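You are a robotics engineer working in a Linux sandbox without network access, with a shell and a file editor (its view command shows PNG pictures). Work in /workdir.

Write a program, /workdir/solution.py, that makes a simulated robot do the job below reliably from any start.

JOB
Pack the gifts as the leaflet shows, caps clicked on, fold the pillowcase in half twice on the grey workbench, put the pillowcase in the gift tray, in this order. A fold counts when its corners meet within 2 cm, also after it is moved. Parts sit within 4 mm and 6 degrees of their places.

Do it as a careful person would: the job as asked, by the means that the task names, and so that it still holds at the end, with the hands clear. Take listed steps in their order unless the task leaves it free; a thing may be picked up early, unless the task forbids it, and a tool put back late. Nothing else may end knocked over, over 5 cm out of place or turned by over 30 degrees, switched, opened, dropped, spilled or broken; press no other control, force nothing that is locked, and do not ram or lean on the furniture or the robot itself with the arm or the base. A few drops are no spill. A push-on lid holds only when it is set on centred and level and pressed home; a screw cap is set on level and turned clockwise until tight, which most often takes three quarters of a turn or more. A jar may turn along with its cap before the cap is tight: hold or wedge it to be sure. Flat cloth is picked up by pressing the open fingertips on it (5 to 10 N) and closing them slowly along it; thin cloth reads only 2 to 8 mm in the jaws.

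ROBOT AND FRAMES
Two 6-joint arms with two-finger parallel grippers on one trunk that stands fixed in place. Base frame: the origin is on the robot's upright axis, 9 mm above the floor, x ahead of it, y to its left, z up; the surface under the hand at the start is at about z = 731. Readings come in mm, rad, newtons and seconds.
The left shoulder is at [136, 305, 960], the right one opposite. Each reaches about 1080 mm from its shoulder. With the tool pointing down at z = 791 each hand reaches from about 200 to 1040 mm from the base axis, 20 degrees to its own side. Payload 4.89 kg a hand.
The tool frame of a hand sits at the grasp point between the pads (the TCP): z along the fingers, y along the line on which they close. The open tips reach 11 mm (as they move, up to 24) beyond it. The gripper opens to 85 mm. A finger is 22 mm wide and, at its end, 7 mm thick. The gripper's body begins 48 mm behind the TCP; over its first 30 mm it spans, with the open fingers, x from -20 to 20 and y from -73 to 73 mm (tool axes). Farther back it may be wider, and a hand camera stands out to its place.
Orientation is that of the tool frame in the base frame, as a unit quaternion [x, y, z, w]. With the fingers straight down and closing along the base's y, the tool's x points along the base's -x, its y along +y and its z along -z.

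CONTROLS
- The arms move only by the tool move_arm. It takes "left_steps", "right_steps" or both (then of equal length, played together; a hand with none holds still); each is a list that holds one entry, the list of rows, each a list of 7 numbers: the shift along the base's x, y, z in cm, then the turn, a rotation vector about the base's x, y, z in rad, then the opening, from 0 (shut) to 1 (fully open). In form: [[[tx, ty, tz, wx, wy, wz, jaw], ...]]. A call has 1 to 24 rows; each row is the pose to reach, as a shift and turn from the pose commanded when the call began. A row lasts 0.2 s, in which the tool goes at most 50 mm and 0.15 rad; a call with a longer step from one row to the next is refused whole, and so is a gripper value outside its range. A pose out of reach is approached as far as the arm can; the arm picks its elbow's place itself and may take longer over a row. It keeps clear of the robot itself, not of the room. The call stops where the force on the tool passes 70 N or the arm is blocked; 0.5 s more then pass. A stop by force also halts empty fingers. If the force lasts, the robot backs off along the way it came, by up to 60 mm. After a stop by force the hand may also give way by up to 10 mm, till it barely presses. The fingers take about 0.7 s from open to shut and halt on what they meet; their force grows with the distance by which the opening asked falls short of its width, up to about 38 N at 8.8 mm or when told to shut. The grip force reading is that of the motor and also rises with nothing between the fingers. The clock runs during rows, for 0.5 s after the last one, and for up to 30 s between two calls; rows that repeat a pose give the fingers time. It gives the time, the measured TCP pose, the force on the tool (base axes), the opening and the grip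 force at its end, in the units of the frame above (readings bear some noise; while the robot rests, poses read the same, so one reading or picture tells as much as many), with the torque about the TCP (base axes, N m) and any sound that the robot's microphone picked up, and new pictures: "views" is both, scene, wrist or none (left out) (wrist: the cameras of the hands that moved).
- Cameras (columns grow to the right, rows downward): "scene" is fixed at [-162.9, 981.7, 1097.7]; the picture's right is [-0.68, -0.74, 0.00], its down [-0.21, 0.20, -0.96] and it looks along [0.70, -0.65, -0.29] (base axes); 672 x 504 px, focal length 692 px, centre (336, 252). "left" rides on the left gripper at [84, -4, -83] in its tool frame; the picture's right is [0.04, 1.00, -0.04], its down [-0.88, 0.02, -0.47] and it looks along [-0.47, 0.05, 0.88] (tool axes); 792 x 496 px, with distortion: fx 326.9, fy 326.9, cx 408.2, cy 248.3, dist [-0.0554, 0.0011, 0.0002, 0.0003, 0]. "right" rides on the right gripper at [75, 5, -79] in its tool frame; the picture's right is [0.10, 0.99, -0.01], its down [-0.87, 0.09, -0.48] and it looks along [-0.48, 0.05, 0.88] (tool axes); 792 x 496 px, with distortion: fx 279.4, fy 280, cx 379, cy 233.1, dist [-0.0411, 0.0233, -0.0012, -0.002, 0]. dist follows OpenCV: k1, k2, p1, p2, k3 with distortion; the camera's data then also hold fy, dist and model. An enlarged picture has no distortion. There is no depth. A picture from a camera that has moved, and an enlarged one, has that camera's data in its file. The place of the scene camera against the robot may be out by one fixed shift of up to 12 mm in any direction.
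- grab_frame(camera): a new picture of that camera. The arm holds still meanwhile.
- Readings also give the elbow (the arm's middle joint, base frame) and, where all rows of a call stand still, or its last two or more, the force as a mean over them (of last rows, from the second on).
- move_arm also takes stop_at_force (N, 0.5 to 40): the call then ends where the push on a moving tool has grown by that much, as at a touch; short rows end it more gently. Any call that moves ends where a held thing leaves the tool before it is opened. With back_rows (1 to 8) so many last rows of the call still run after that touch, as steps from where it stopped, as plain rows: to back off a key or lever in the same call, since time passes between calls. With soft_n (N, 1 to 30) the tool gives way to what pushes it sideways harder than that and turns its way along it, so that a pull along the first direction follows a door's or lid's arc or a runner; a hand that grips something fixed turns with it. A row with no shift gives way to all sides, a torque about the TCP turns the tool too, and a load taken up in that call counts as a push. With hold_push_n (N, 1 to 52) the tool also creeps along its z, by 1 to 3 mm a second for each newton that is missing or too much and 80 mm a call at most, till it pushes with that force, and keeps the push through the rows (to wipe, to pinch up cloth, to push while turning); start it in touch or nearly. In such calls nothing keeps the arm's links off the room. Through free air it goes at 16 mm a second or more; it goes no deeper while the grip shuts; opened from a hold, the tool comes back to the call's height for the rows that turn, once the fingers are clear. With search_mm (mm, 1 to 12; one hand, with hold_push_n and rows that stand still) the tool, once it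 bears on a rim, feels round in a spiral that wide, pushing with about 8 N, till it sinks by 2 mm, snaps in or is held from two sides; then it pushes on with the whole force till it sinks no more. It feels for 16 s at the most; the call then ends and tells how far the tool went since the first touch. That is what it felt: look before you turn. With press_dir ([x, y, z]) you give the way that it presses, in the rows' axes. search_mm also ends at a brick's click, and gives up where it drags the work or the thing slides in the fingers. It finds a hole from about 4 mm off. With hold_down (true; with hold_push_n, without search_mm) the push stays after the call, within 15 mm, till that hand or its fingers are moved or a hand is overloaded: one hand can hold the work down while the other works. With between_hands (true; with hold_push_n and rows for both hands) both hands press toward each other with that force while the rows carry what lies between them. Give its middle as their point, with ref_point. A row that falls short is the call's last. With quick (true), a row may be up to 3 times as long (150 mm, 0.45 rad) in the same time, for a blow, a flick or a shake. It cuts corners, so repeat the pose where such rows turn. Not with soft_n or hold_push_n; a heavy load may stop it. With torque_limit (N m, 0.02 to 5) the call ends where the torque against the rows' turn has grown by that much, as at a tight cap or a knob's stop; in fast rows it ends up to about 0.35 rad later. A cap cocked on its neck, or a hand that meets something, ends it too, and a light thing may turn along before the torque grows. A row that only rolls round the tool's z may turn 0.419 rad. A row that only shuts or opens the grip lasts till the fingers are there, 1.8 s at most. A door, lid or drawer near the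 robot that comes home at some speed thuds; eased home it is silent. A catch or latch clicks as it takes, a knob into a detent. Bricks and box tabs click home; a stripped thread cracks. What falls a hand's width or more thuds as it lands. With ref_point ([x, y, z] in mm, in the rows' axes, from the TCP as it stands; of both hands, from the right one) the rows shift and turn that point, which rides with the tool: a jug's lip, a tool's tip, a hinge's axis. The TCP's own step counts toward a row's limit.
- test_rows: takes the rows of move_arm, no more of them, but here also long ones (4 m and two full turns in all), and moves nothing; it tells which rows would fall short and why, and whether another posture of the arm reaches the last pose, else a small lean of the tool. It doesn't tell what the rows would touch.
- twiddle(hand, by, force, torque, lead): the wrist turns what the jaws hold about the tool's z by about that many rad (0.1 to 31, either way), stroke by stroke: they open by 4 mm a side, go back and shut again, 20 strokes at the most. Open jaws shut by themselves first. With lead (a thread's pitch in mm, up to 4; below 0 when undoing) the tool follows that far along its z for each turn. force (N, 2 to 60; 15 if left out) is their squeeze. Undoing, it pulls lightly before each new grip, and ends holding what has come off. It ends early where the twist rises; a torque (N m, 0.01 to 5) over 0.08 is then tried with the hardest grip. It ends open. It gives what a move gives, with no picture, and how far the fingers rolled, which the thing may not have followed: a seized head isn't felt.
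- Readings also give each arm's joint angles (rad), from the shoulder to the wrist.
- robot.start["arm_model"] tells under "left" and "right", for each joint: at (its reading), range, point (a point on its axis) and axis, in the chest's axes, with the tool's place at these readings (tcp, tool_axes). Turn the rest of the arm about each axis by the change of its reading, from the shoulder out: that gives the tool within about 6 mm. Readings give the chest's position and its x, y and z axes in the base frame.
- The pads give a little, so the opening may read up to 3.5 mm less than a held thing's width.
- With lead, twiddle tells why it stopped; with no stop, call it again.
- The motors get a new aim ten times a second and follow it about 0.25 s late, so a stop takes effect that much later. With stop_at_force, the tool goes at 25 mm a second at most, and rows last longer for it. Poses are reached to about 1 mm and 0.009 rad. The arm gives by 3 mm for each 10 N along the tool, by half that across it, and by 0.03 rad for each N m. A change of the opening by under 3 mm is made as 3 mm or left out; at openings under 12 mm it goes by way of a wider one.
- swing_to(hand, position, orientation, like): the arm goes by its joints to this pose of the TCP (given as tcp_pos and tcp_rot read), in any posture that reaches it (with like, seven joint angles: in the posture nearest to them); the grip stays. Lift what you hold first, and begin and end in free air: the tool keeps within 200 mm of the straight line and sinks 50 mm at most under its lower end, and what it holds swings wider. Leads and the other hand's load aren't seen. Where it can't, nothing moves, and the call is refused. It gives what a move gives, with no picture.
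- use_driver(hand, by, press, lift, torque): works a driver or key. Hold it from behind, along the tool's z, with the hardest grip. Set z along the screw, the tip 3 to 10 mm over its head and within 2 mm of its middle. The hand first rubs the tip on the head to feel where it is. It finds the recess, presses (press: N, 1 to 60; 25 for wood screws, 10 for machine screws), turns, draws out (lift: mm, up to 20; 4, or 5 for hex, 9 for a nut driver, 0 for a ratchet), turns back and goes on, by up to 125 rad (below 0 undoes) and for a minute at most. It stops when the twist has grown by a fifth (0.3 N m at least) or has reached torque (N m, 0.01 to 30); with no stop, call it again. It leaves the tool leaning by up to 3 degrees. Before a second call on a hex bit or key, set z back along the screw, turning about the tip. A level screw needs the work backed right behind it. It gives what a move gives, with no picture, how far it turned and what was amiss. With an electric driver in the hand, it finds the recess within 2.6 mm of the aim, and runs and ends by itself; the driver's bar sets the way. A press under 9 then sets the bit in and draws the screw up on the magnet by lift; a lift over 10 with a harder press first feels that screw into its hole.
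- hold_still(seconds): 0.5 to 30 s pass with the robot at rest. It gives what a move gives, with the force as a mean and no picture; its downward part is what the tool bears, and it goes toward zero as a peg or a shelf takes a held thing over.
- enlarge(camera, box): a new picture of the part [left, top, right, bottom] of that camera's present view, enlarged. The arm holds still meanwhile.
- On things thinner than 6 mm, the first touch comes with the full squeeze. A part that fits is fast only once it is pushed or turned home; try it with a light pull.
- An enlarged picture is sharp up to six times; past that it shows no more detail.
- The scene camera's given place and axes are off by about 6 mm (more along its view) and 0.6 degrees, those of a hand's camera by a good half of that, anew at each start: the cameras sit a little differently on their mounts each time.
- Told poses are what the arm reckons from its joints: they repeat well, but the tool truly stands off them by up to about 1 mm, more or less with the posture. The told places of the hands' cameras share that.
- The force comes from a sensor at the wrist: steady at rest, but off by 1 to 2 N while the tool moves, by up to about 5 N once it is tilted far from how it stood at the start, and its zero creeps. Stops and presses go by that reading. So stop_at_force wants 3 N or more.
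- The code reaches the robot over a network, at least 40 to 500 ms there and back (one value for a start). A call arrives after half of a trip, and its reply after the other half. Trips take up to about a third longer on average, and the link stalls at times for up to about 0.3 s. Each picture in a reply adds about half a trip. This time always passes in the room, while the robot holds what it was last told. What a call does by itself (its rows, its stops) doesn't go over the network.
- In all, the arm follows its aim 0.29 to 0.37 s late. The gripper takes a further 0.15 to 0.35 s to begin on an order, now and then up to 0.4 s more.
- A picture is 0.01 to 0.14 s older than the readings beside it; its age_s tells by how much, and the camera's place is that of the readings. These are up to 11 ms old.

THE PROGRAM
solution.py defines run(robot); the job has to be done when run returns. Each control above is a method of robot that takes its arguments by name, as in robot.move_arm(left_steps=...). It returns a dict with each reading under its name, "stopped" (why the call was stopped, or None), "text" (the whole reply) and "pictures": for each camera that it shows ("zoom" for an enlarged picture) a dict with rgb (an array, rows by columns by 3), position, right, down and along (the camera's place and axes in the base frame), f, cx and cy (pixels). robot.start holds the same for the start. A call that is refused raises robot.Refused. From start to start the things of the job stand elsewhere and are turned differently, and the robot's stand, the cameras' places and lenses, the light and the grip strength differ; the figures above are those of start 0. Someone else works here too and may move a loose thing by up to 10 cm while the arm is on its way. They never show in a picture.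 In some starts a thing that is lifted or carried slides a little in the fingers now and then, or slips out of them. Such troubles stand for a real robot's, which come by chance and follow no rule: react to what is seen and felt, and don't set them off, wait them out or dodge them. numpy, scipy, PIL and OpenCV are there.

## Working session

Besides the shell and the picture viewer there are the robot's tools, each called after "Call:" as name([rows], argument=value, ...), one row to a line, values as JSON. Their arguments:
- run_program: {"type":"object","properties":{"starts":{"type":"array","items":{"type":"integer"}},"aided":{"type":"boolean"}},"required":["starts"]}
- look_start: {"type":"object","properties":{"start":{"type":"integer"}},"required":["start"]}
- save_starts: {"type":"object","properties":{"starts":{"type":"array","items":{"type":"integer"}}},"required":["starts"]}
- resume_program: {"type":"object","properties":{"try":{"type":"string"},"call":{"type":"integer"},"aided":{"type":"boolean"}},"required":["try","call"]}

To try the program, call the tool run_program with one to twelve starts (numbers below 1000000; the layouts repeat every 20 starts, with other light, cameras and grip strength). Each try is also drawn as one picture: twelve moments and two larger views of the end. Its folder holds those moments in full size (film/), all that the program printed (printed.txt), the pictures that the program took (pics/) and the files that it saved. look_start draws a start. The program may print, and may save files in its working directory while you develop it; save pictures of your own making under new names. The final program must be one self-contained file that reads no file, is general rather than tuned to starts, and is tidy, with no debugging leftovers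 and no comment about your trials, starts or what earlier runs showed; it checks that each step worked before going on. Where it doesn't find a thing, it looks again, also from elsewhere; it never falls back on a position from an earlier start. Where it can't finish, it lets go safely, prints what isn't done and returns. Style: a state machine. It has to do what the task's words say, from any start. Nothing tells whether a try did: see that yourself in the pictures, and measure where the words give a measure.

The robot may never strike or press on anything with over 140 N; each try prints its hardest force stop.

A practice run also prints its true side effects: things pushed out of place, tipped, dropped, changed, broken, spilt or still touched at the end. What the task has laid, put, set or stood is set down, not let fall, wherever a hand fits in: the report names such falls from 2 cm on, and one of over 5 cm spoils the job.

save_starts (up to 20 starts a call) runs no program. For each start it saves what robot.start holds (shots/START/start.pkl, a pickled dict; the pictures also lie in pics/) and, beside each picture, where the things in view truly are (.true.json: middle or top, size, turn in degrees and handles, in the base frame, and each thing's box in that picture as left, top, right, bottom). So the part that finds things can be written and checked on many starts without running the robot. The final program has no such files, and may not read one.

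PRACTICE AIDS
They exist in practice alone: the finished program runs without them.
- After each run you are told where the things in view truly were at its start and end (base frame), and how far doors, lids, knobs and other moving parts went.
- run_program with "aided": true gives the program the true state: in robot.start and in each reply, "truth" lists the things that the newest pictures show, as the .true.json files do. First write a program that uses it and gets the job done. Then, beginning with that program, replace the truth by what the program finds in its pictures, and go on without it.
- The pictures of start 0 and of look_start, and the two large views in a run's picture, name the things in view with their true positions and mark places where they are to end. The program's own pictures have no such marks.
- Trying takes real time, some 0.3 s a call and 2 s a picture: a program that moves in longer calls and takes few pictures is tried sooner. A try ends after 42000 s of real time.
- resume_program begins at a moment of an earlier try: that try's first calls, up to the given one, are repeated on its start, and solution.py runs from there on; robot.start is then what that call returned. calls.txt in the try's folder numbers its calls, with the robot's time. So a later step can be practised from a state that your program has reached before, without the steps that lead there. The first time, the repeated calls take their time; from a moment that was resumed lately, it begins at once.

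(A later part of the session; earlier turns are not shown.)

```bash
cd /workdir; cat src/a_core.py src/b_view.py
```

```text
"""Packs a gift tray, folds a pillowcase twice and lays it in the tray.

Lengths are in mm, angles in rad and forces in N; places are in the robot's base frame.
"""
import itertools
from collections import Counter, namedtuple
from enum import Enum, auto
from functools import cached_property

import cv2
import numpy as np
from scipy import ndimage
from scipy.optimize import least_squares
from scipy.spatial import cKDTree
from scipy.spatial.transform import Rotation

HANDS = ("left", "right")
UP = np.array([0.0, 0.0, 1.0])
FULL_OPEN = 85.0
TIP = 24.0                  # how far the shut fingertips reach beyond the TCP
ROW_SHIFT, ROW_TURN, CALL_ROWS = 46.0, 0.14, 24


class Trouble(Exception):
    """A step did not work."""


# ---------------------------------------------------------------- geometry

def unit(v):
    return np.asarray(v, float) / np.linalg.norm(v)


def heading(angle):
    """The level unit vector at this angle from the base's x axis."""
    return np.array([np.cos(angle), np.sin(angle), 0.0])


def bearing(v):
    return float(np.arctan2(v[1], v[0]))


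def wrap(angle):
    return (angle + np.pi) % (2 * np.pi) - np.pi


def at_height(point, z):
    return np.array([point[0], point[1], z], float)


def level_distance(a, b):
    return float(np.hypot(a[0] - b[0], a[1] - b[1]))


class Line(namedtuple("Line", "point angle")):
    """A level line through a point. It faces the direction `angle`; "aside" is along it, to the left of that."""

    @property
    def axes(self):
        return np.array([heading(self.angle), heading(self.angle + np.pi / 2), UP])

    def at(self, ahead=0.0, aside=0.0, up=0.0):
        return self.point + (ahead, aside, up) @ self.axes

    def moved(self, ahead=0.0, aside=0.0, turn=0.0):
        return Line(self.at(ahead, aside), self.angle + turn)

    def offsets(self, points):
        """How far points lie ahead, aside and up."""
        return np.moveaxis((points - self.point) @ self.axes.T, -1, 0)


def line_through(start, end):
    """The line from one point that has the other one aside."""
    return Line(start, bearing(end - start) - np.pi / 2)


def pointing_down(yaw, pitch=0.0):
    """Fingers down, the hand camera looking along `yaw`; `pitch` swings the fingertips that way."""
    return Rotation.from_euler("ZY", [yaw, np.pi - pitch])


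def tip_reach(opening):
    """How far the fingertips reach beyond the TCP at this opening."""
    link = 57.15
    return TIP - link + np.sqrt(link ** 2 - (opening / 2 - 6) ** 2)


def capsule_gap(first, second):
    """The least distance between two sets of capsules, each (starts, ends, radii)."""
    (a0, a1, ra), (b0, b1, rb) = first, second
    points = (a0[:, None] + np.linspace(0, 1, 12)[:, None] * (a1 - a0)[:, None])[:, :, None]
    along = b1 - b0
    share = np.clip(((points - b0) * along).sum(-1) / np.maximum((along ** 2).sum(-1), 1e-9), 0, 1)
    distance = np.linalg.norm(points - b0 - share[..., None] * along, axis=-1)
    return float((distance.min(1) - ra[:, None] - rb).min())


def capsules(items):
    return tuple(np.array(column, float) for column in zip(*items))


# ---------------------------------------------------------------- arms

Posture = namedtuple("Posture", "spare roll links")
Step = namedtuple("Step", "pos rot jaw")
TOOL = Step(np.zeros(3), Rotation.identity(), 0.0)
NEAREST_WRIST = 277.0           # how near a wrist can come to the axis of its arm's base
SHELF_CORNER = (168.0, 814.0)   # the front and the top of the shelf that carries the arms


class Arm:
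    """Elbow-up inverse kinematics, to tell beforehand what can be reached and how near the arms come."""

    def __init__(self, model, chest):
        points, axes = np.array(model["point"]) + chest, np.array(model["axis"])
        normal = axes[1]

        def in_plane(v):
            return np.linalg.norm(v - (v @ normal) * normal)

        self.base = points[0]
        self.offsets = [(points[k] - points[0]) @ normal for k in (1, 3, 5)]
        self.upper, self.fore = in_plane(points[3] - points[1]), in_plane(points[4] - points[3])
        self.wrist = abs((points[6] - points[5]) @ axes[5])
        self.hand = abs((np.array(model["tcp"]) + chest - points[5]) @ axes[6])
        self.roll_limit = model["range"][6][1]

    def posture(self, pos, rot):
        """The posture for a TCP pose, with the reach that it leaves spare; None if there is none."""
        x, y, z = rot.as_matrix().T
        wrist = pos - self.hand * z
        radius = level_distance(wrist, self.base)
        if radius < abs(self.offsets[2]) + 60:
            return None
        swing = bearing(wrist - self.base) - np.arcsin(self.offsets[2] / radius)
        out, normal = heading(swing), heading(swing + np.pi / 2)
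        if abs(z @ normal) > 0.96:
            return None
        last = unit(np.cross(z, normal))
        knuckle = wrist - self.wrist * last
        far, high = (knuckle - self.base) @ out, (knuckle - self.base)[2]
        span = np.hypot(far, high)
        roll = np.arctan2(np.cross(-last, x) @ z, -last @ x)
        spare = min(self.upper + self.fore - span, radius - NEAREST_WRIST, far - 130, 300 * (self.roll_limit - abs(roll)))
        if spare < 0:
            return None
        rise = np.arctan2(high, far) + np.arccos((span ** 2 + self.upper ** 2 - self.fore ** 2) / (2 * span * self.upper))
        elbow = self.base + self.upper * (np.cos(rise) * out + np.sin(rise) * UP)
        upper, fore, tool = (offset * normal for offset in self.offsets)
        side = unit(tool)
        links = [(self.base + upper, elbow + upper, 62), (elbow + upper + side * 10, elbow + fore, 62),
                 (elbow + fore, knuckle - tool + fore, 45), (knuckle - tool + fore - side * 15, knuckle + side * 15, 45),
                 (knuckle, wrist, 42), (wrist - z * 15, wrist + z * 150, 42),
                 (pos - z * 55 - y * 45, pos - z * 55 + y * 45, 25), (pos - z * 110 + x * 30, pos - z * 90 + x * 88, 25)]
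        starts, ends, radii = links = capsules(links)
        over_shelf = np.maximum(np.stack([starts, ends])[:, 3:, ::2] - SHELF_CORNER, 0)
        spare = min(spare, 3 * (np.linalg.norm(over_shelf, axis=-1) - radii[3:]).min())
        return Posture(spare, roll, links) if spare > 0 else None


def between(start, end, count):
    """`count` even steps from one pose to another, all with the opening of the latter."""
    turn = (end.rot * start.rot.inv()).as_rotvec()
    return [Step(start.pos + (end.pos - start.pos) * s, Rotation.from_rotvec(turn * s) * start.rot, end.jaw)
            for s in np.arange(1, count + 1) / count]


class Rig:
    """The robot's controls, in terms of absolute poses."""

    def __init__(self, robot):
        self.robot = robot
        self.reading = robot.start
        chest = np.array(robot.start["chest position"])
        self.arms = {hand: Arm(robot.start["arm_model"][hand], chest) for hand in HANDS}
        self.aim = {hand: self.measured(hand)._replace(jaw=min(self.opening(hand), FULL_OPEN)) for hand in HANDS}
        self.unsure = set()         # hands whose commanded pose has been moved by a touch
        self.sounds = []

    def measured(self, hand):
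        return Step(np.array(self.reading[hand + "_tcp_pos"]), Rotation.from_quat(self.reading[hand + "_tcp_rot"]),
                    self.opening(hand))

    def opening(self, hand):
        return self.reading[hand + "_opening"]

    def force(self, hand):
        return np.array(self.reading[hand + "_contact_force"])

    def spare_reach(self, hand, pose):
        posture = self.arms[hand].posture(pose.pos, pose.rot)
        return posture.spare if posture else -100.0

    def arm_gap(self, poses):
        postures = [self.arms[hand].posture(pose.pos, pose.rot) for hand, pose in poses.items()]
        return capsule_gap(*(posture.links for posture in postures)) if len(postures) == 2 and all(postures) else np.inf

    def margin(self, poses, gap=5.0):
        """The least of the spare reach at these poses and of what the arms have to spare beyond a gap between them."""
        return min(*(self.spare_reach(hand, pose) for hand, pose in poses.items()), self.arm_gap(poses) - gap)

    def rows(self, paths, stride):
        """Splits the waypoints of the hands into rows that are played together."""
        rows = {hand: [] for hand in paths}
        last = {hand: self.aim[hand] for hand in paths}
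        for goals in zip(*paths.values()):
            goals = dict(zip(paths, goals))
            count = max(max(np.linalg.norm(goal.pos - last[hand].pos) / stride,
                            (goal.rot * last[hand].rot.inv()).magnitude() / ROW_TURN) for hand, goal in goals.items())
            for hand in paths:
                rows[hand] += between(last[hand], goals[hand], max(1, int(np.ceil(count - 0.03))))
            last = goals
        return rows

    def play(self, paths, stride=ROW_SHIFT, on_slip=None, **options):
        """Moves the hands through their waypoints; tells whether a touch that was asked for ended the move.

        A slip ends the move, unless `on_slip` is given and finds nothing amiss.
        """
        feeling = "stop_at_force" in options or "search_mm" in options
        rows_left = np.inf
        while all(paths.values()):
            rows = self.rows(paths, stride)
            rows_left, rows_before = max(map(len, rows.values())), rows_left
            if rows_left >= rows_before:
                raise Trouble("the arm does not get any farther")
            part = {hand: steps[:CALL_ROWS] for hand, steps in rows.items()}
            paths = {hand: steps[CALL_ROWS:] for hand, steps in rows.items()}
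            arguments = {hand + "_steps": [[self.row(hand, step) for step in steps]] for hand, steps in part.items()}
            try:
                self.reading = self.robot.move_arm(**arguments, **options)
            except self.robot.Refused as refusal:
                raise Trouble(f"a move was refused ({refusal})") from refusal
            stopped = self.reading["stopped"]
            self.sounds.append(str(self.reading.get("heard")))
            for hand, steps in part.items():
                self.note_aim(hand, steps[-1], bool(stopped) or "hold_push_n" in options or "soft_n" in options)
            if stopped and "left the tool" in stopped:
                if on_slip is None:
                    raise Trouble("what was held slipped out of the fingers")
                on_slip()
                reached = np.argmin(sum(np.linalg.norm([step.pos - self.aim[hand].pos for step in steps], axis=1) for hand, steps in part.items()))
                paths = {hand: steps[reached + 1:] for hand, steps in rows.items()}
            elif stopped and ("blocked" in stopped or not feeling):
                raise Trouble(stopped)
            elif stopped:
                return True
        return False

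    def row(self, hand, step):
        start = self.aim[hand]
        return [*((step.pos - start.pos) / 10).tolist(), *(step.rot * start.rot.inv()).as_rotvec().tolist(),
                float(np.clip(step.jaw / FULL_OPEN, 0, 1))]

    def note_aim(self, hand, step, touched):
        """After a touch the commanded pose is only known again once the hand has moved off freely."""
        measured = self.measured(hand)._replace(jaw=step.jaw)
        adrift = touched or hand in self.unsure or np.linalg.norm(measured.pos - step.pos) > 3
        if touched:
            self.unsure.add(hand)
        elif np.linalg.norm(measured.pos - self.aim[hand].pos) > 10:
            self.unsure.discard(hand)
        self.aim[hand] = measured if adrift else step

    def move(self, hand, pos=None, rot=None, jaw=None, **options):
        """A straight move of one hand; what is left out stays as it is."""
        goal = Step(*(now if new is None else new for now, new in zip(self.aim[hand], (pos, rot, jaw))))
        return self.play({hand: [goal]}, **options)

    def shift(self, hands, by, jaw=None, **options):
        paths = {hand: [Step(self.aim[hand].pos + by, self.aim[hand].rot, self.aim[hand].jaw if jaw is None else jaw)]
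                 for hand in hands}
        return self.play(paths, **options)

    def sweep(self, hand, start, goal, count=8):
        """Waypoints from one pose to another that turn the way round that the wrist's range allows."""
        def yaw_and_lean(rot):
            z = rot.apply(UP)
            lean = np.cross(-UP, z)
            lean *= np.arccos(np.clip(-z[2], -1, 1)) / max(np.linalg.norm(lean), 1e-9)
            return bearing((Rotation.from_rotvec(-lean) * rot).apply([-1, 0, 0])), lean

        arm = self.arms[hand]
        (yaw, lean), (end_yaw, end_lean) = yaw_and_lean(start.rot), yaw_and_lean(goal.rot)
        turn = wrap(end_yaw - yaw)
        before, after = arm.posture(start.pos, start.rot), arm.posture(goal.pos, goal.rot)
        if before and after:
            needed = before.roll - after.roll + wrap(bearing(goal.pos - arm.base) - bearing(start.pos - arm.base))
            turn = needed + wrap(turn - needed)
        return [Step(start.pos + (goal.pos - start.pos) * s,
                     Rotation.from_rotvec(lean + (end_lean - lean) * s) * pointing_down(yaw + turn * s), goal.jaw)
                for s in np.arange(1, count + 1) / count]

    def travel(self, goals, height, stride=ROW_SHIFT):
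        """Takes the hands to their goals, crossing over at `height` at least."""
        paths = {}
        for hand, goal in goals.items():
            start = self.aim[hand]
            risen = start._replace(pos=at_height(start.pos, max(start.pos[2], height)))
            above = goal._replace(pos=at_height(goal.pos, max(goal.pos[2], height)))
            paths[hand] = [risen, *self.sweep(hand, risen, above, 4), above, goal, goal]
        for steps in list(zip(*paths.values()))[1:]:
            if self.arm_gap({**self.aim, **dict(zip(paths, steps))}) < min(self.arm_gap(self.aim), 0) - 5:
                raise Trouble("one arm is in the way of the other")
        self.play(paths, stride)


# ---------------------------------------------------------------- pictures

PLAIN_FOCAL = 400.0             # a picture with a longer focal length (in pixels) is an enlarged one


class Chart:
    """A level grid of points: its columns run along `angle`, its rows to the left of that."""

    def __init__(self, centre, angle, size, cell):
        self.centre, self.angle, self.size, self.cell = np.array(centre, float), angle, size, cell
        self.axes = np.array([heading(angle), heading(angle + np.pi / 2)])
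        self.shape = (int(size[1] / cell), int(size[0] / cell))
        self.middle = (np.array(self.shape[::-1]) - 1) / 2

    def raised(self, by):
        return Chart(self.centre + UP * by, self.angle, self.size, self.cell)

    def place(self, cells):
        return self.centre + (np.asarray(cells) - self.middle) * self.cell @ self.axes

    def cells(self, points):
        return (np.asarray(points) - self.centre) @ self.axes.T / self.cell + self.middle

    def points(self):
        return self.place(np.stack(np.meshgrid(np.arange(self.shape[1]), np.arange(self.shape[0])), -1))


def gripper_boxes(opening):
    """Boxes round the fingers and the gripper's body, as corners in the tool frame."""
    inner, tip = opening / 2, tip_reach(opening)
    boxes = [list(itertools.product((-38, 38), (-45, 45), (-100, -72)))]
    for side in (-1, 1):
        boxes.append(list(itertools.product((-14, 14), (side * (inner - 3), side * (inner + 12)), (tip - 42, tip + 3))))
        boxes.append(list(itertools.product((-17, 17), (side * (inner - 1), side * (inner + 30)), (tip - 38,)))
                     + list(itertools.product((-22, 22), (side * 5, side * (inner + 36)), (-78,))))
    return np.array(boxes, float)


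class Camera:
    """What is learnt about a hand's camera: the error (turn, shift) of its told place, and its colour cast."""

    def __init__(self):
        self.mount = np.zeros(6)
        self.cast = np.zeros(3, np.float32)


class View:
    """A picture of a hand's camera."""

    def __init__(self, picture, hand_pose, camera):
        self.rgb = np.ascontiguousarray(picture["rgb"])
        self.smooth = cv2.GaussianBlur(self.rgb.astype(np.float32), (0, 0), 0.8)
        self.picture, self.hand_pose, self.camera = picture, hand_pose, camera
        self.last_layer = (None, None)
        self.told_axes = Rotation.from_matrix([picture["right"], picture["down"], picture["along"]]).as_matrix()
        self.told_position = np.array(picture["position"], float)
        self.focal = np.array([picture["f"], picture.get("fy") or picture["f"]])
        self.centre = np.array([picture["cx"], picture["cy"]])
        self.distortion = np.zeros(5) if picture.get("dist") is None else np.array(picture["dist"], float)
        self.free = np.full(self.rgb.shape[:2], 255, np.uint8)
        for box in gripper_boxes(hand_pose.jaw):
            self.cover(self.free, hand_pose.pos + hand_pose.rot.apply(box))

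    @property
    def axes(self):
        return cv2.Rodrigues(self.camera.mount[:3])[0] @ self.told_axes

    @property
    def position(self):
        return self.told_position + self.camera.mount[3:] @ self.told_axes

    @cached_property
    def reduced(self):
        share = PLAIN_FOCAL / self.focal[0]
        (f, fy), (cx, cy) = self.focal * share, (self.centre + 0.5) * share - 0.5
        rgb = cv2.resize(self.rgb, None, fx=share, fy=share, interpolation=cv2.INTER_AREA)
        return View({**self.picture, "rgb": rgb, "f": f, "fy": fy, "cx": cx, "cy": cy}, self.hand_pose, self.camera)

    @property
    def coarse(self):
        """The same view with no more detail than a plain picture has."""
        return self.reduced if self.focal[0] > PLAIN_FOCAL else self

    def layer(self, colour):
        """A colour measure of the logarithms of red, green and blue, balanced so that the workbench is grey."""
        if self.last_layer[0] is not colour:
            self.last_layer = colour, colour(*cv2.split(np.log(self.smooth + 12) - self.camera.cast))
        return self.last_layer[1]

    @cached_property
    def edge_field(self):
        """For each pixel the doubled angle of its edge's normal, as a vector that is long where the edge is clear."""
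        x, y = (cv2.Sobel(self.smooth, cv2.CV_32F, k, 1 - k, scale=1 / 8) for k in (1, 0))
        xx, yy, xy = (x * x).sum(-1), (y * y).sum(-1), (x * y).sum(-1)
        return cv2.GaussianBlur(np.stack([xx - yy, 2 * xy], -1) / (xx + yy + 25)[..., None], (0, 0), 0.8)

    def project(self, points):
        local = (np.asarray(points) - self.position) @ self.axes.T
        flat = local[..., :2] / np.maximum(local[..., 2:], 1.0)
        x, y = flat[..., 0], flat[..., 1]
        k1, k2, p1, p2, k3 = self.distortion
        square = np.minimum(x * x + y * y, 4.0)
        radial = 1 + square * (k1 + square * (k2 + square * k3))
        bent = np.stack([x * radial + 2 * p1 * x * y + p2 * (square + 2 * x * x),
                         y * radial + 2 * p2 * x * y + p1 * (square + 2 * y * y)], -1)
        return np.clip(bent * self.focal + self.centre, -2e4, 2e4)

    def local_rays(self, pixels):
        bent = (np.asarray(pixels, float).reshape(-1, 1, 2) - self.centre) / self.focal
        flat = cv2.undistortPointsIter(bent, np.eye(3), self.distortion, None, None, (cv2.TERM_CRITERIA_COUNT, 20, 0))
        rays = np.c_[flat[:, 0], np.ones(len(flat))]
        return rays / np.linalg.norm(rays, axis=1, keepdims=True)

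    def on_level(self, pixels, height):
        """Where the rays through these pixels meet a level plane."""
        rays = self.local_rays(pixels) @ self.axes
        return self.position + rays * (height - self.position[2]) / np.minimum(rays[:, 2:], -1e-3)

    def cover(self, mask, points):
        """Blanks what the convex body with these corners hides."""
        cv2.fillConvexPoly(mask, cv2.convexHull(np.round(self.project(points)).astype(np.int32)), 0)

    def sample(self, points, layer=None):
        """The colours (or the values of another layer) at these points, and whether each is in plain view."""
        pixels = self.project(points)
        return lookup(self.rgb if layer is None else layer, pixels), lookup(self.free, pixels) == 255


class Eyes:
    """Takes pictures with the hands' cameras."""

    def __init__(self, rig):
        self.rig = rig
        self.cameras = {hand: Camera() for hand in HANDS}
        self.first = {hand: (self.view(hand, rig.robot.start["pictures"][hand]), rig.measured(hand)) for hand in HANDS}

    def view(self, hand, picture):
        return View(picture, self.rig.measured(hand), self.cameras[hand])

    def look(self, hand):
        return self.view(hand, self.rig.robot.grab_frame(camera=hand)["pictures"][hand])

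    def closeup(self, hand, point, radius):
        """An enlarged picture of what lies within `radius` of a point."""
        (view, then), now = self.first[hand], self.rig.measured(hand)
        point = then.pos + (then.rot * now.rot.inv()).apply(point - now.pos)
        size = np.array(view.free.shape[::-1]) - 1
        half = np.clip(radius * view.focal[0] / max((point - view.position) @ view.axes[2], 1.0), 40, size[1] / 2) * size / size[1]
        centre = np.clip(view.project(point), half, size - half)
        box = np.r_[centre - half, centre + half].round().astype(int).tolist()
        return self.view(hand, self.rig.robot.enlarge(camera=hand, box=box)["pictures"]["zoom"])


def viewpoint(point, yaw, pitch, distance):
    """The pose from which a hand's camera sees a point just clear of the fingers."""
    rot = pointing_down(yaw, pitch)
    return Step(point - rot.apply(np.array([80.0, 0.0, -80.0]) + unit([-0.35, 0.0, 1.0]) * distance), rot, FULL_OPEN)


def lookup(image, pixels):
    """Bilinear samples of an image; zero outside it."""
    flat = np.asarray(pixels, np.float32).reshape(-1, 2)
    padded = np.resize(flat, (len(flat) // 1024 + 1, 1024, 2))
    values = cv2.remap(image, padded, None, cv2.INTER_LINEAR)
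    return values.reshape(-1, *image.shape[2:])[:len(flat)].reshape(*pixels.shape[:-1], *image.shape[2:])


def crossing(origin_a, rays_a, origin_b, rays_b):
    """For pairs of rays: the points where they pass each other, and the angles by which they miss."""
    normal = np.cross(rays_a, rays_b)
    size = np.maximum((normal ** 2).sum(-1, keepdims=True), 1e-12)
    base = origin_b - origin_a
    far_a = (np.cross(base, rays_b) * normal).sum(-1, keepdims=True) / size
    far_b = (np.cross(base, rays_a) * normal).sum(-1, keepdims=True) / size
    miss = (base * normal).sum(-1, keepdims=True) / np.sqrt(size) / np.maximum(np.hypot(far_a, far_b), 1.0)
    return (origin_a + rays_a * far_a + origin_b + rays_b * far_b) / 2, miss[..., 0]


def landmarks(view, chart, strips=4):
    """Rays and descriptors of distinct spots, found in the picture as laid flat on the chart, strip by strip."""
    grey_levels = cv2.cvtColor(view.rgb, cv2.COLOR_RGB2GRAY)
    length, width = chart.size[0], chart.size[1] / strips
    places, looks = [], []
    for offset in (np.arange(strips) - (strips - 1) / 2) * width:
        strip = Chart(chart.centre + chart.axes[1] * offset, chart.angle, (length, width + 30), 1.3)
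        flat, seen = view.sample(strip.points(), grey_levels)
        spots, descriptors = cv2.SIFT_create(500, contrastThreshold=0.015).detectAndCompute(
            cv2.createCLAHE(2.0, (6, 3)).apply(flat), cv2.erode(seen.astype(np.uint8), np.ones((23, 23)), borderValue=0))
        places += [strip.place(spot.pt) for spot in spots]
        looks += list(descriptors) if spots else []
    return (view.local_rays(view.project(places)), np.array(looks)) if len(places) > 1 else (None, None)


def calibrate(views, cameras, chart):
    """Corrects the cameras' mounts till the rays to common landmarks meet."""
    marks = [landmarks(view, chart) for view in views]
    pairs = []
    for (a, (rays_a, looks_a)), (b, (rays_b, looks_b)) in itertools.combinations(zip(views, marks), 2):
        if looks_a is None or looks_b is None or np.linalg.norm(a.position - b.position) < 60:
            continue
        found = np.array([(best.queryIdx, best.trainIdx) for best, second in cv2.BFMatcher().knnMatch(looks_a, looks_b, 2)
                          if best.distance < 0.75 * second.distance], int).reshape(-1, 2)
        rays_a, rays_b = rays_a[found[:, 0]], rays_b[found[:, 1]]
        points, miss = crossing(a.position, rays_a @ a.axes, b.position, rays_b @ b.axes)
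        good = (abs(miss) < 0.03) & (points[:, 2] > -60) & (points[:, 2] < chart.centre[2] + 200)
        pairs.append((a, rays_a[good], b, rays_b[good]))

    def misfit(values):
        for camera, change in zip(cameras, values.reshape(-1, 6)):
            camera.mount = change * np.repeat([0.005, 3.0], 3)
        misses = [crossing(a.position, rays_a @ a.axes, b.position, rays_b @ b.axes)[1] for a, rays_a, b, rays_b in pairs]
        return np.concatenate([miss / 0.001 for miss in misses] + [values])

    values = np.zeros(6 * len(cameras))
    for tolerance in (5.0, 1.0):
        values = least_squares(misfit, values, loss="cauchy", f_scale=tolerance, max_nfev=30).x
    misfit(values)


def balance(views, camera, chart):
    """Takes the commonest colour on the chart for the grey of the workbench."""
    colours = []
    for view in views:
        colour, seen = view.sample(chart.points(), view.smooth)
        colours.append(colour[seen & (colour.max(-1) < 235) & (colour.min(-1) > 50)])
    tints = np.log(np.concatenate(colours) + 12)
    tints -= tints[:, 1:2]
    cast = np.zeros(3)
    for width in (0.2, 0.12, 0.07, 0.05, 0.05):
        cast = np.average(tints, 0, np.exp(-((tints - cast) ** 2).sum(1) / width ** 2) + 1e-9)
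    camera.cast = cast.astype(np.float32)


def edge_normals(view, points, tangents):
    """Where edge points lie in the picture, the normals there, and the pixels per mm."""
    pixels = view.project(points)
    along = view.project(points + tangents * 0.5) - pixels
    normals = along[..., ::-1] * (1, -1) / np.maximum(np.linalg.norm(along, axis=-1, keepdims=True), 1e-9)
    return pixels, normals, view.focal[0] / np.maximum((points - view.position) @ view.axes[2], 1.0)


def nearest_edges(view, points, tangents, reach, colour=None):
    """Searches across predicted edges; gives the pixels found, their normals, pixels per mm, and their clarity (0 to 1).

    With `colour`, only edges count that have more of it to the left of their tangent.
    """
    pixels, normals, zoom = edge_normals(view, points, tangents)
    span = max(reach * np.median(zoom), 2.0)
    offsets = np.arange(-np.ceil(span) - 1.5, np.ceil(span) + 2, 0.5)
    lines = pixels[:, None] + offsets[:, None] * normals[:, None]
    beside = normals[:, None, ::-1] * (1, -1)
    values = np.mean([lookup(view.layer(colour) if colour else view.smooth, lines + beside * side) for side in (-1, 0, 1)], axis=0)
    slope = (values[:, 4:] - values[:, :-4]) / 2
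    slope = np.maximum(slope * 200, 0) if colour else np.linalg.norm(slope, axis=-1)
    left, here, right = slope[:, :-2], slope[:, 1:-1], slope[:, 2:]
    offsets = offsets[3:-3]
    merit = np.sqrt(here) * ((here >= left) & (here >= right)) * np.exp(-(offsets / span) ** 2)
    best = np.arange(len(points)), merit.argmax(1)
    shift = offsets[best[1]] + 0.25 * (left - right)[best] / np.minimum((left - 2 * here + right)[best], -1e-6)
    clarity = np.clip(here[best] / 4 - 0.5, 0, 1) * (merit[best] > 0) * (lookup(view.free, lines[:, [0, -1]]).min(1) == 255)
    return pixels + shift[:, None] * normals, normals, zoom, clarity


def fit_edges(views, outline, values, reaches, spread=np.inf, visible=None, colour=None, slack=1.2):
    """Fits a model to the edges in the pictures; gives its values and the share of its outline that lies on an edge.

    outline(values, eye) gives points and tangents, visible(values, eye, points) which of them can be seen;
    `spread` tells how far each value is expected to lie from its first guess.
    """
    guess = values = np.array(values, float)
    for reach in (*reaches, None):
        found = []
        for view in views:
            points, tangents = outline(values, view.position)
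            used = view.sample(points)[1] & (visible(values, view.position, points) if visible else True)
            if used.any():
                found.append((view, used, *nearest_edges(view, points[used], tangents[used], reach or reaches[-1], colour)))
        if not found:
            return values, 0.0

        def gaps(trial):
            return np.concatenate([((view.project(outline(trial, view.position)[0][used]) - pixels) * normals).sum(-1) / zoom
                                   for view, used, pixels, normals, zoom, _ in found])

        clarity = np.concatenate([item[-1] for item in found])
        gap = gaps(values)
        if reach is None:
            return values, float(np.sum(clarity * np.exp(-(gap / slack) ** 2)) / max(len(gap), 25 * min(len(views), 3)))
        slopes = np.stack([(gaps(values + 1e-3 * change) - gap) / 1e-3 for change in np.eye(len(values))], 1)
        stiffness = np.diag(np.ones(len(values)) / np.square(spread) + 1e-6)
        step = np.zeros(len(values))
        for tolerance in reach * np.array([1, 0.5, 0.3, 0.25]):
            weighted = slopes.T * clarity / (1 + ((gap + slopes @ step) / tolerance) ** 2)
            step = np.linalg.solve(weighted @ slopes + stiffness, stiffness @ (guess - values) - weighted @ gap)
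        values = values + step
```

```bash
cd /workdir; cat src/d_grip.py src/f_pack.py
```

```text
# ---------------------------------------------------------------- planning grips

# The fingers lie at `slant` to the part's axis, and their tips pass its point at `height` by `reach`.
Grip = namedtuple("Grip", "slant height reach")
Hold = namedtuple("Hold", "score pose")
Transfer = namedtuple("Transfer", "score hand take put target")
CRUISE = 175.0                  # at this height an empty hand passes over all the gifts
ROOMY = 14.0                    # more clearance than this is no better


def hand_boxes(opening):
    """Boxes (low corner, high corner) round one half of the hand and its camera, in the tool frame."""
    inner, tip = opening / 2, tip_reach(opening)
    return np.array([((-11, inner, tip - 38), (11, inner + 8, tip)),
                     ((-15, inner, tip - 60), (15, inner + 24, tip - 32)),
                     ((-20, -10, -78), (20, max(inner + 31, 64), -48)),
                     ((-42, -10, -290), (42, 45, -72)),
                     ((30, -10, -125), (112, 35, -56))])


class Surroundings:
    """What a hand has to keep clear of, as a cloud of points."""

    def __init__(self, bench, tray, parts):
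        self.level = tray.centre[2]
        insert = [tray.point(along, left, INSERT_TOP - 6) for along in range(90, 165, 12) for left in range(-108, 109, 12)]
        leaflet = [tray.point(TRAY_LENGTH / 2 + 45 + up / 3, left, up) for up in range(0, 300, 30) for left in range(-250, 640, 30)]
        self.low = np.concatenate([tray.rim(36)[0], insert, bench.board[::3] - UP * 6, *(part.surface() for part in parts)])
        self.points = np.r_[self.low, leaflet]

    def gap(self, pose):
        """Between a hand and the things on the bench."""
        points = self.points[np.linalg.norm(self.points - pose.pos, axis=1) < 330]
        local = pose.rot.inv().apply(np.r_[points, [pose.pos - UP * 330]] - pose.pos)
        local[:, 1] = abs(local[:, 1])
        boxes = hand_boxes(pose.jaw)
        out = np.maximum(boxes[:, :1] - local, local - boxes[:, 1:])
        return np.min(np.linalg.norm(np.maximum(out, 0), axis=-1) + np.minimum(out.max(-1), 0))

    def clearance(self, pose):
        """The same, with the bench itself."""
        x, y, z = pose.rot.inv().apply(-UP)
        lowest = pose.pos[2] - (hand_boxes(pose.jaw) * (x, abs(y), z)).max(1).sum(1).max()
        return min(self.gap(pose), lowest - self.level + 8)

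    def wrist_clearance(self, posture):
        starts, ends, radii = (column[2:5] for column in posture.links)
        points = self.points[::3]
        lowest = np.min(np.minimum(starts[:, 2], ends[:, 2]) - radii)
        return min(capsule_gap((starts, ends, radii), (points, points, 0.0)), lowest - self.level)

    def highest_between(self, start, end, width=110.0):
        """The height of the tallest thing near the way from one place to another."""
        way, offsets = (end - start)[:2], (self.low - start)[:, :2]
        share = np.clip(offsets @ way / max(way @ way, 1.0), 0, 1)
        near = np.linalg.norm(offsets - share[:, None] * way, axis=1) < width
        return self.low[near, 2].max(initial=self.level + BOARD)


def grip_poses(part, grip, jaw):
    """The poses from which a hand can hold a part with this grip."""
    across = unit(np.cross(part.axis, UP)) if np.sin(part.tilt) > 0.01 else heading(0)
    for spin in np.linspace(0, 2 * np.pi, 24 if abs(part.axis[2]) > 0.7 else 2, endpoint=False):
        y = Rotation.from_rotvec(part.axis * spin).apply(across)
        z = Rotation.from_rotvec(y * grip.slant).apply(-part.axis)
        if z[2] < -0.4:
            yield Step(part.at(grip.height) + z * (grip.reach - tip_reach(2 * part.radius)),
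                       Rotation.from_matrix(np.c_[np.cross(y, z), y, z]), jaw)


def way_back(pose, part, gap):
    """The shift along the fingers that takes their tips to a gap above a part."""
    down = pose.rot.apply(UP)
    return down * ((part.highest + gap + 11 * np.hypot(*down[:2]) - pose.pos[2]) / down[2] - TIP)


def grip_from_above(part, sunk=0.0):
    """A grip along the axis, as deep as the palm allows; the tips stay clear of a hole that is `sunk` deep."""
    return Grip(0.0, max(part.height - 62, sunk + 4), 0.0)


def grip_aslant(part, slant):
    """A grip whose tips stay off the bench, or off cloth on it, both with the part lying and with it on end."""
    height, cos, sin = 0.42 * part.height, abs(np.cos(slant)), abs(np.sin(slant))
    lying, on_end = (part.radius - 4.5 - 11 * cos) / sin, (height - 2.5 - 11 * sin) / cos if cos > 0.1 else np.inf
    return Grip(slant, height, min(12.0, lying, on_end))


class Planner:
    """Chooses hands, grips and places for the gifts and caps."""

    def __init__(self, rig, bench, tray, parts):
        self.rig, self.bench = rig, bench
        self.around = Surroundings(bench, tray, parts)

    def rest(self, hand):
        """Where an idle hand waits."""
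        return Step(np.array([380.0, 540.0 if hand == "left" else -540.0, self.around.level + 300]), pointing_down(0), FULL_OPEN)

    def reach(self, hand, pose):
        """The margin that the arm has at a pose, with the other hand at rest."""
        margin = self.rig.margin({**{idle: self.rest(idle) for idle in HANDS}, hand: pose}, gap=60)
        return margin if margin < 0 else min(margin, self.around.wrist_clearance(self.rig.arms[hand].posture(*pose[:2])) - 10)

    def hold(self, hand, part, grip, gapes=(22, 12), near=None):
        """The roomiest way for a hand to take or leave a part, of equals the least turned from `near`; bad ones score below 0."""
        best = Hold(-np.inf, None)
        for gape in gapes:
            for pose in grip_poses(part, grip, 2 * part.radius + gape):
                cost = (pose.rot * (near or self.rig.aim[hand]).rot.inv()).magnitude() / 2 + (gapes[0] - gape) / 5
                raised = pose._replace(pos=at_height(pose.pos, self.around.level + CRUISE + 30))
                if ROOMY - cost > best.score and self.rig.spare_reach(hand, raised) > 0:
                    score = min(self.around.clearance(pose), ROOMY) - cost
                    if score > best.score and (reach := min(self.reach(hand, pose), self.reach(hand, raised))) > 0:
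                        best = max(best, Hold(min(score, reach / 2), pose), key=lambda hold: hold.score)
        return best

    def transfer(self, part, grips, targets, gapes=(22, 12)):
        """The best way to bring a part to one of the targets, each of which comes with a score of its own."""
        best = Transfer(-np.inf, None, None, None, None)
        for hand, grip in itertools.product(HANDS, grips):
            take = self.hold(hand, part, grip)
            for merit, target in targets:
                if min(take.score, merit) > best.score + 1:
                    put = self.hold(hand, target, grip, gapes, take.pose)
                    if min(take.score, merit, put.score) > best.score + 1:
                        best = Transfer(min(take.score, merit, put.score), hand, take.pose, put.pose, target)
        return best

    def bare_spots(self, room, count):
        """Bare places of the bench, some way apart; the roomier and the nearer to both arms, the earlier."""
        points = self.bench.chart.points()[::2, ::2].reshape(-1, 3)
        bare = self.bench.bare_round(points)
        points, bare = points[bare > room], bare[bare > room]
        points[:, 2] = self.around.level
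        bare = np.minimum(bare, cKDTree(self.around.points[:, :2]).query(points[:, :2])[0])
        far = np.array([np.linalg.norm((points - arm.base)[:, :2], axis=1) for arm in self.rig.arms.values()])
        inside = np.array([self.bench.inside(point) for point in points])
        merit = np.minimum(bare - room, 20) - np.maximum(far - 780, 0).sum(0) / 5 + np.minimum(inside, 200) / 3
        spots = []
        usable = (bare > room) & (inside > 90)
        for point in points[usable][np.argsort(-merit[usable])]:
            if all(level_distance(point, spot) > 70 for spot in spots):
                spots.append(point)
            if len(spots) == count:
                break
        return spots

    def seating(self, part, seat):
        """Straight from where the part stands to its seat."""
        sunk = (INSERT_TOP - TRAY_FLOOR) * part.scale if part.kind in GIFTS else 0.0
        return self.transfer(part, [grip_from_above(part, sunk)], [(ROOMY, seat)], (8,))

    def raising(self, part, targets):
        """Takes a lying part aslant and stands it up."""
        return self.transfer(part, [grip_aslant(part, slant) for slant in np.radians([45, -45, 35, -35, 55, -55])], targets)

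    def next_move(self, part, seat):
        """The transfer that brings a part to its seat, or else a stage nearer to it."""
        if part.tilt < 0.1 and (direct := self.seating(part, seat)).score > 4:
            return direct
        stands = [part.resting(spot) for spot in self.bare_spots(part.radius + 8, 8)]
        stands = [(max(self.seating(stand, seat).score, 3), stand) for stand in stands]
        if part.standing:
            return self.transfer(part, [grip_from_above(part)], [(score, stand) for score, stand in stands if score > 4])
        if (raising := self.raising(part, stands)).score > 2:
            return raising
        beds = [part.resting(spot, heading(angle)) for spot in self.bare_spots(part.height / 2 + 12, 6)
                for angle in np.arange(8) * np.pi / 4]
        slants = np.radians([90, -90] if part.tilt < 0.75 * np.pi else [135, -135, 145, -145])
        return self.transfer(part, [grip_aslant(part, slant) for slant in slants],
                             [(self.raising(bed, stands).score, bed) for bed in beds])

    def putting_away(self, hand, held):
        """Stands a part that a hand already holds (given in its tool frame) on a bare place."""
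        grip = Grip(np.arctan2(held.axis[0], -held.axis[2]), -held.at(0) @ held.axis, tip_reach(2 * held.radius))
        stands = [held.resting(spot) for spot in self.bare_spots(held.radius + 8, 8)]
        holds = [(self.hold(hand, stand, grip), stand) for stand in stands]
        if not any(hold.pose for hold, _ in holds):
            raise Trouble(f"there is no room to set the {held.kind.name} down")
        hold, stand = max(holds, key=lambda pair: pair[0].score)
        return Transfer(hold.score, hand, None, hold.pose, stand)

    def lookouts(self, hand, point, turns, distance=300.0):
        """Poses from which a hand sees a point from these sides, counted from the way its arm reaches out."""
        for turn in turns:
            yaw = bearing(point - self.rig.arms[hand].base) + turn
            poses = (viewpoint(point, yaw - turn * less, pitch, distance) for less, pitch in ((0, 0.3), (0.3, 0.3), (0.5, 0.5), (0.7, 0.7)))
            yield from itertools.islice((pose for pose in poses if self.reach(hand, pose) > 10 and self.around.clearance(pose) > 25), 1)


# ---------------------------------------------------------------- the state machine

class State(Enum):
    SURVEY = auto()
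    FIND_TRAY = auto()
    CHOOSE_PART = auto()
    SEARCH_PARTS = auto()
    FIND_PART = auto()
    TAKE_PART = auto()
    SET_DOWN = auto()
    SEAT_PART = auto()
    PRESS_CAP = auto()
    CHECK_PART = auto()
    RECOVER_PART = auto()
    FIND_CLOTH = auto()
    FOLD_ONCE = auto()
    SLIDE_TO_EDGE = auto()
    TAKE_HEM = auto()
    FOLD_TWICE = auto()
    LAY_IN_TRAY = auto()
    CHECK_TRAY = auto()
    RECOVER_CLOTH = auto()
    GIVE_UP = auto()
    WITHDRAW = auto()
    END = auto()


WORKPLACE = Chart((640, 0, 740), 0, (960, 1700), 4)
SURVEY_POSES = ((430, 300, 1100, 0, -0.25), (560, 480, 1080, -1.57, 0.1), (420, 330, 980, 0, 0.1), (580, 260, 1080, 1.57, -0.45))
STANDING_TRAY = np.array([10, 10, 0.001, 10, 0.001])        # a tray of known size can only shift and turn on the bench
CAPPED = {LID: (JAR, 36.0), CAP: (MIST, 83.0)}          # what each cap closes, and how far above its foot
ENTRY = {OIL: 19.0, JAR: 19.0, MIST: 19.0, LID: 9.0, CAP: 21.0}          # how far a part sinks from the rim to its seat


class Packing:
    """The states that find the gifts and their caps and pack them."""

    def __init__(self, robot):
        self.rig = Rig(robot)
        self.eyes = Eyes(self.rig)
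        self.bench = self.tray = None
        self.tray_in_doubt = False
        self.slots = {}             # the hole of each gift
        self.parts = {}             # each part as it was last seen
        self.packed = set()
        self.clicked = set()
        self.kind = self.transfer = self.held = None

    @property
    def level(self):
        return self.tray.centre[2]

    def others(self, kind):
        return [part for part in self.parts.values() if part.kind is not kind]

    def planner(self, without=None):
        return Planner(self.rig, self.bench, self.tray, self.others(without))

    def nearest_hand(self, point):
        return min(HANDS, key=lambda hand: level_distance(point, self.rig.arms[hand].base))

    def go(self, hand, pose):
        """Takes an empty hand to a pose, once the other one is out of the way."""
        for idle in set(HANDS) - {hand}:
            rest = self.planner().rest(idle)
            if np.linalg.norm(self.rig.aim[idle].pos - rest.pos) > 20:
                self.rig.travel({idle: rest}, self.level + CRUISE)
        self.rig.travel({hand: pose}, self.level + CRUISE)

    def look_round(self, point, radius=None, distance=300.0, turns=(-1.3, 0.0, 1.3)):
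        """Pictures of a point from several sides: whole ones, and enlarged ones if a radius is given."""
        hand = self.nearest_hand(point)
        whole, close = [], []
        for pose in self.planner().lookouts(hand, point, turns, distance):
            self.go(hand, pose)
            whole.append(self.eyes.look(hand))
            if radius:
                close.append(self.eyes.closeup(hand, point, radius))
        return (whole, close) if len(whole) > 1 else ([], [])

    def look_over_bench(self):
        views = []
        for x, y, z, yaw, pitch in SURVEY_POSES:
            self.rig.travel({hand: Step(np.array([x, side * y, z], float), pointing_down(side * yaw, pitch), FULL_OPEN)
                             for hand, side in zip(HANDS, (1, -1))}, 960)
            views += [self.eyes.look(hand) for hand in HANDS]
        return views

    def spot_parts(self, views, kinds):
        for kind in kinds:
            self.parts.pop(kind, None)
        for kind in sorted(kinds, key=(MIST, JAR, OIL, LID, CAP).index):
            part, score = spot_part(views, Part(kind, self.tray.scale, np.zeros(3), UP), self.bench.chart, self.bench,
                                    [self.tray, *self.parts.values()])
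            if score > 0:
                self.parts[kind] = part

    def seat(self, kind):
        """A part as it is to sit in the tray."""
        gift, height = CAPPED.get(kind, (kind, 0.0))
        return Part(kind, self.tray.scale, None, UP).resting(self.tray.point(HOLE_ROW, self.slots[gift] * HOLE_PITCH, TRAY_FLOOR + height))

    def survey(self):
        """Calibrates the cameras, and finds the bench, the tray and roughly the parts."""
        views = self.look_over_bench()
        cameras = list(self.eyes.cameras.values())
        calibrate(views, cameras, WORKPLACE)
        for camera in cameras:
            balance([view for view in views if view.camera is camera], camera, Chart((720, 0, 740), 0, (440, 1000), 8))
        self.bench = Bench(views, WORKPLACE)
        self.tray, _ = fit_tray(views, spot_tray(views, WORKPLACE))
        near, close = self.look_round(self.tray.point(HOLE_ROW, 0, INSERT_TOP), 105, 340)
        if len(self.bench.board):
            views += self.look_round(np.median(self.bench.board, axis=0), distance=360)[0]
        calibrate(views + near, cameras, WORKPLACE)
        self.tray, self.slots = read_holes(close, fit_tray(near, self.tray)[0])
        self.bench = Bench(views + near, WORKPLACE.raised(self.level - WORKPLACE.centre[2]))
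        self.spot_parts(views, GIFTS + CAPS)
        return State.CHOOSE_PART

    def place_tray(self, tray):
        self.tray = tray
        self.parts.update({kind: self.seat(kind) for kind in self.packed})

    def find_tray(self):
        """Sees whether the tray still stands where it did, and finds it anew if not."""
        tray, support = fit_tray(self.look_round(self.tray.point(40, 0, 0), distance=380)[0], self.tray,
                                 [self.parts[kind] for kind in self.packed], STANDING_TRAY)
        if support < 0.35:
            views = self.look_over_bench()
            self.place_tray(fit_tray(views, spot_tray(views, self.bench.chart)._replace(scale=tray.scale), (), STANDING_TRAY)[0])
            self.bench = Bench(views, self.bench.chart)
            return State.FIND_TRAY
        self.place_tray(tray)
        self.tray_in_doubt = False
        return State.CHOOSE_PART

    def choose_part(self):
        """The leaflet's order: the three gifts, then the two caps."""
        self.kind = next((kind for kind in GIFTS + CAPS if kind not in self.packed), None)
        if self.kind is None:
            return State.FIND_CLOTH
        return State.FIND_PART if self.kind in self.parts else State.SEARCH_PARTS

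    def search_parts(self):
        self.spot_parts(self.look_over_bench(), set(GIFTS + CAPS) - self.packed)
        return State.CHOOSE_PART

    def find_part(self):
        """Looks closely where the part was last seen, and round about if it is not there."""
        last = self.parts[self.kind]
        whole, close = self.look_round(last.middle, last.height / 2 + 40)
        if not whole:
            return State.SEARCH_PARTS
        others, place = [self.tray, *self.others(self.kind)], at_height(last.middle, self.level)
        part, score = spot_part(close, last, Chart(place, 0, (130, 130), 2.5), self.bench, others, thorough=True)
        if score < 0.5 or level_distance(part.middle, last.middle) > 35:
            self.parts[self.kind], score = spot_part(whole, last, Chart(place, 0, (330, 330), 3), self.bench, others, thorough=True)
            if score < 0.35 or level_distance(self.parts[self.kind].middle, last.middle) < 10:
                return State.SEARCH_PARTS
            return State.FIND_PART
        if self.kind in CAPS:
            part = right_way_up(close, part)
        self.parts[self.kind] = part._replace(axis=UP) if part.tilt < 0.07 else part
        return State.TAKE_PART

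    def take_part(self):
        """Makes sure from above that the part is still there, grips it and lifts it."""
        rig, part = self.rig, self.parts[self.kind]
        planner = self.planner(self.kind)
        score, hand, take, put, target = transfer = planner.next_move(part, self.seat(self.kind))
        if score < -3:
            raise Trouble(f"no hand fits round the {self.kind.name}")
        self.transfer = transfer
        back = way_back(take, part, 10)
        self.go(hand, take._replace(pos=take.pos + back))
        views = [self.eyes.closeup(hand, part.middle, part.height / 2 + 30)]
        seen, support = confirm_part(views, part, [self.tray, *self.others(self.kind)])
        if support < 0.4:
            return State.FIND_PART
        take = take._replace(pos=take.pos + seen.middle - part.middle)
        rig.move(hand, take.pos + back)
        if rig.move(hand, take.pos, stride=5, stop_at_force=5):
            if np.linalg.norm(rig.measured(hand).pos - take.pos) > 4:
                raise Trouble(f"the fingers met something on their way to the {self.kind.name}")
            rig.shift([hand], UP * 1.5)
        rig.move(hand, jaw=0.0)
        if not -5 < rig.opening(hand) - 2 * part.radius < 3:
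            rig.move(hand, jaw=take.jaw)
            raise Trouble(f"the {self.kind.name} is not squarely in the jaws")
        grasp = rig.measured(hand)
        self.held = seen.moved(grasp, TOOL)
        self.held = self.held._replace(middle=self.held.middle * (1, 0, 1), axis=unit(self.held.axis * (1, 0, 1)))
        rig.shift([hand], UP * (planner.around.highest_between(grasp.pos, put.pos) + 25 - seen.lowest))
        return State.SEAT_PART if self.tray.covers(target.middle) else State.SET_DOWN

    def carry(self, pose):
        """Takes the held part to a pose at its present height, and makes sure that it is still in the jaws."""
        hand = self.transfer.hand
        self.rig.travel({hand: pose._replace(jaw=0.0)}, self.rig.aim[hand].pos[2], stride=25)
        if self.rig.opening(hand) < 5:
            raise Trouble(f"the {self.kind.name} slipped out of the fingers")

    def release(self, jaw):
        """Opens the jaws and draws them off the part."""
        hand = self.transfer.hand
        pose = self.rig.measured(hand)
        self.parts[self.kind], self.held = self.held.moved(TOOL, pose), None
        self.rig.move(hand, jaw=jaw)
        self.rig.shift([hand], way_back(pose, self.parts[self.kind], 25), stride=25)

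    def set_down(self):
        """Sets the part down on the bench, where the next grip can take it."""
        _, hand, _, put, target = self.transfer
        self.carry(put._replace(pos=put.pos + UP * 22))
        if not self.rig.move(hand, put.pos - UP * 25, stride=2, stop_at_force=4):
            raise Trouble(f"the {self.kind.name} did not reach the bench")
        self.release(put.jaw)
        self.parts[self.kind] = target
        if self.tray_in_doubt:
            return State.FIND_TRAY
        return State.TAKE_PART if put.rot.apply(UP)[2] < -0.99 and target.standing else State.FIND_PART

    def see_seat(self, hand):
        """Corrects the tray's place by a close look at the held part's hole, or at the gift that it closes."""
        mark = self.tray.hole(self.slots[self.kind], self.kind) if self.kind in GIFTS else self.seat(CAPPED[self.kind][0])
        seen, support = confirm_part([self.eyes.closeup(hand, mark.at(0.7 * mark.height), mark.radius + 25)], mark,
                                     [self.tray, self.held.moved(TOOL, self.rig.measured(hand)),
                                      *(self.parts[kind] for kind in self.packed - {mark.kind})])
        if support < 0.45:
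            self.tray_in_doubt = True
            raise Trouble(f"the seat of the {self.kind.name} is not where it was")
        self.place_tray(self.tray._replace(centre=at_height(self.tray.centre + seen.middle - mark.middle, self.level)))

    def see_held(self, hand):
        """Sees how the part sits between the fingers."""
        pose = self.rig.measured(hand)
        part = self.held.moved(TOOL, pose)
        part, support = fit_held(self.eyes.closeup(hand, part.middle, part.height / 2 + 20), part, pose)
        if support > 0.35:
            self.held = part.moved(pose, TOOL)

    def seat_part(self):
        """Lowers a gift into its hole, or a cap on to its gift."""
        rig, (_, hand, _, put, _) = self.rig, self.transfer
        above = put._replace(pos=at_height(put.pos, rig.aim[hand].pos[2]))
        aside = above._replace(pos=above.pos - put.rot.apply([40, 0, 0]))
        self.carry(aside if rig.margin({hand: aside}) > 5 else above)
        self.see_seat(hand)
        self.see_held(hand)
        seat, entry = self.seat(self.kind), ENTRY[self.kind] * self.tray.scale
        rot = put.rot * Rotation.align_vectors(UP, -self.held.axis)[0] if self.held.tilt < np.pi - 0.05 else put.rot
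        home = seat.at(0) - rot.apply(self.held.at(0))
        self.carry(Step(home + UP * (entry + 10), rot, 0.0))
        rig.sounds.clear()
        rig.move(hand, home - UP * 8, stride=2, stop_at_force=5)
        if rig.measured(hand).pos[2] - home[2] > 0.7 * entry:
            rig.play({hand: [rig.aim[hand]] * 4}, hold_push_n=9, search_mm=4)
        if rig.measured(hand).pos[2] - home[2] > 0.75 * entry:
            self.tray_in_doubt = True
            raise Trouble(f"the {self.kind.name} does not go home")
        if self.kind in CAPS:
            rig.play({hand: [rig.aim[hand]] * 5}, hold_push_n=12)
        self.release(put.jaw)
        return State.PRESS_CAP if self.kind in CAPS else State.CHECK_PART

    def press_cap(self):
        """Presses on the middle of the cap with the shut fingertips till it clicks."""
        rig, (_, hand, _, put, _) = self.rig, self.transfer
        cap = self.parts[self.kind]
        top = cap.at(cap.height) + UP * TIP
        rig.travel({hand: Step(top + UP * 15, put.rot, 0.0)}, rig.aim[hand].pos[2])
        rig.move(hand, top - UP * 15, stride=3, stop_at_force=5)
        for push in (25, 40, 52):
            rig.play({hand: [rig.aim[hand]] * 7}, hold_push_n=push)
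            if any("snap" in sound or "click" in sound for sound in rig.sounds):
                self.clicked.add(self.kind)
                break
        rig.shift([hand], UP * 80, stride=20)
        return State.CHECK_PART

    def check_part(self):
        """Sees whether the part sits level and fully down in its place; a cap must also have clicked."""
        seat = self.seat(self.kind)
        _, close = self.look_round(seat.middle, seat.height / 2 + 30, turns=(-1.0, 0.6))
        hiding = [self.tray, *(self.parts[kind] for kind in self.packed if level_distance(self.parts[kind].middle, seat.middle) > 5)]
        part, support = fit_part(close, confirm_part(close, seat, hiding)[0], hiding)
        self.parts[self.kind] = part
        if support < 0.45:
            return State.FIND_PART
        if part.tilt > 0.1 or part.middle[2] - seat.middle[2] > 3.5 or self.kind in set(CAPS) - self.clicked:
            return State.TAKE_PART
        self.packed.add(self.kind)
        self.place_tray(self.tray._replace(centre=at_height(self.tray.centre + part.middle - seat.middle, self.level)))
        return State.CHOOSE_PART

    def recover_part(self):
        """Lifts the hand clear. A part that it still holds is stood on the bench; a lost one is looked for below it."""
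        if self.transfer is None:
            return State.CHOOSE_PART if self.slots else State.SURVEY
        rig, hand = self.rig, self.transfer.hand
        rig.move(hand, at_height(rig.aim[hand].pos, max(rig.aim[hand].pos[2], self.level + CRUISE + 30)), stride=20)
        if self.held and rig.opening(hand) < 5:
            self.parts[self.kind], self.held = self.held.resting(at_height(rig.aim[hand].pos, self.level)), None
        if not self.held:
            return State.CHOOSE_PART
        self.transfer = self.planner(self.kind).putting_away(hand, self.held)
        return State.SET_DOWN
```

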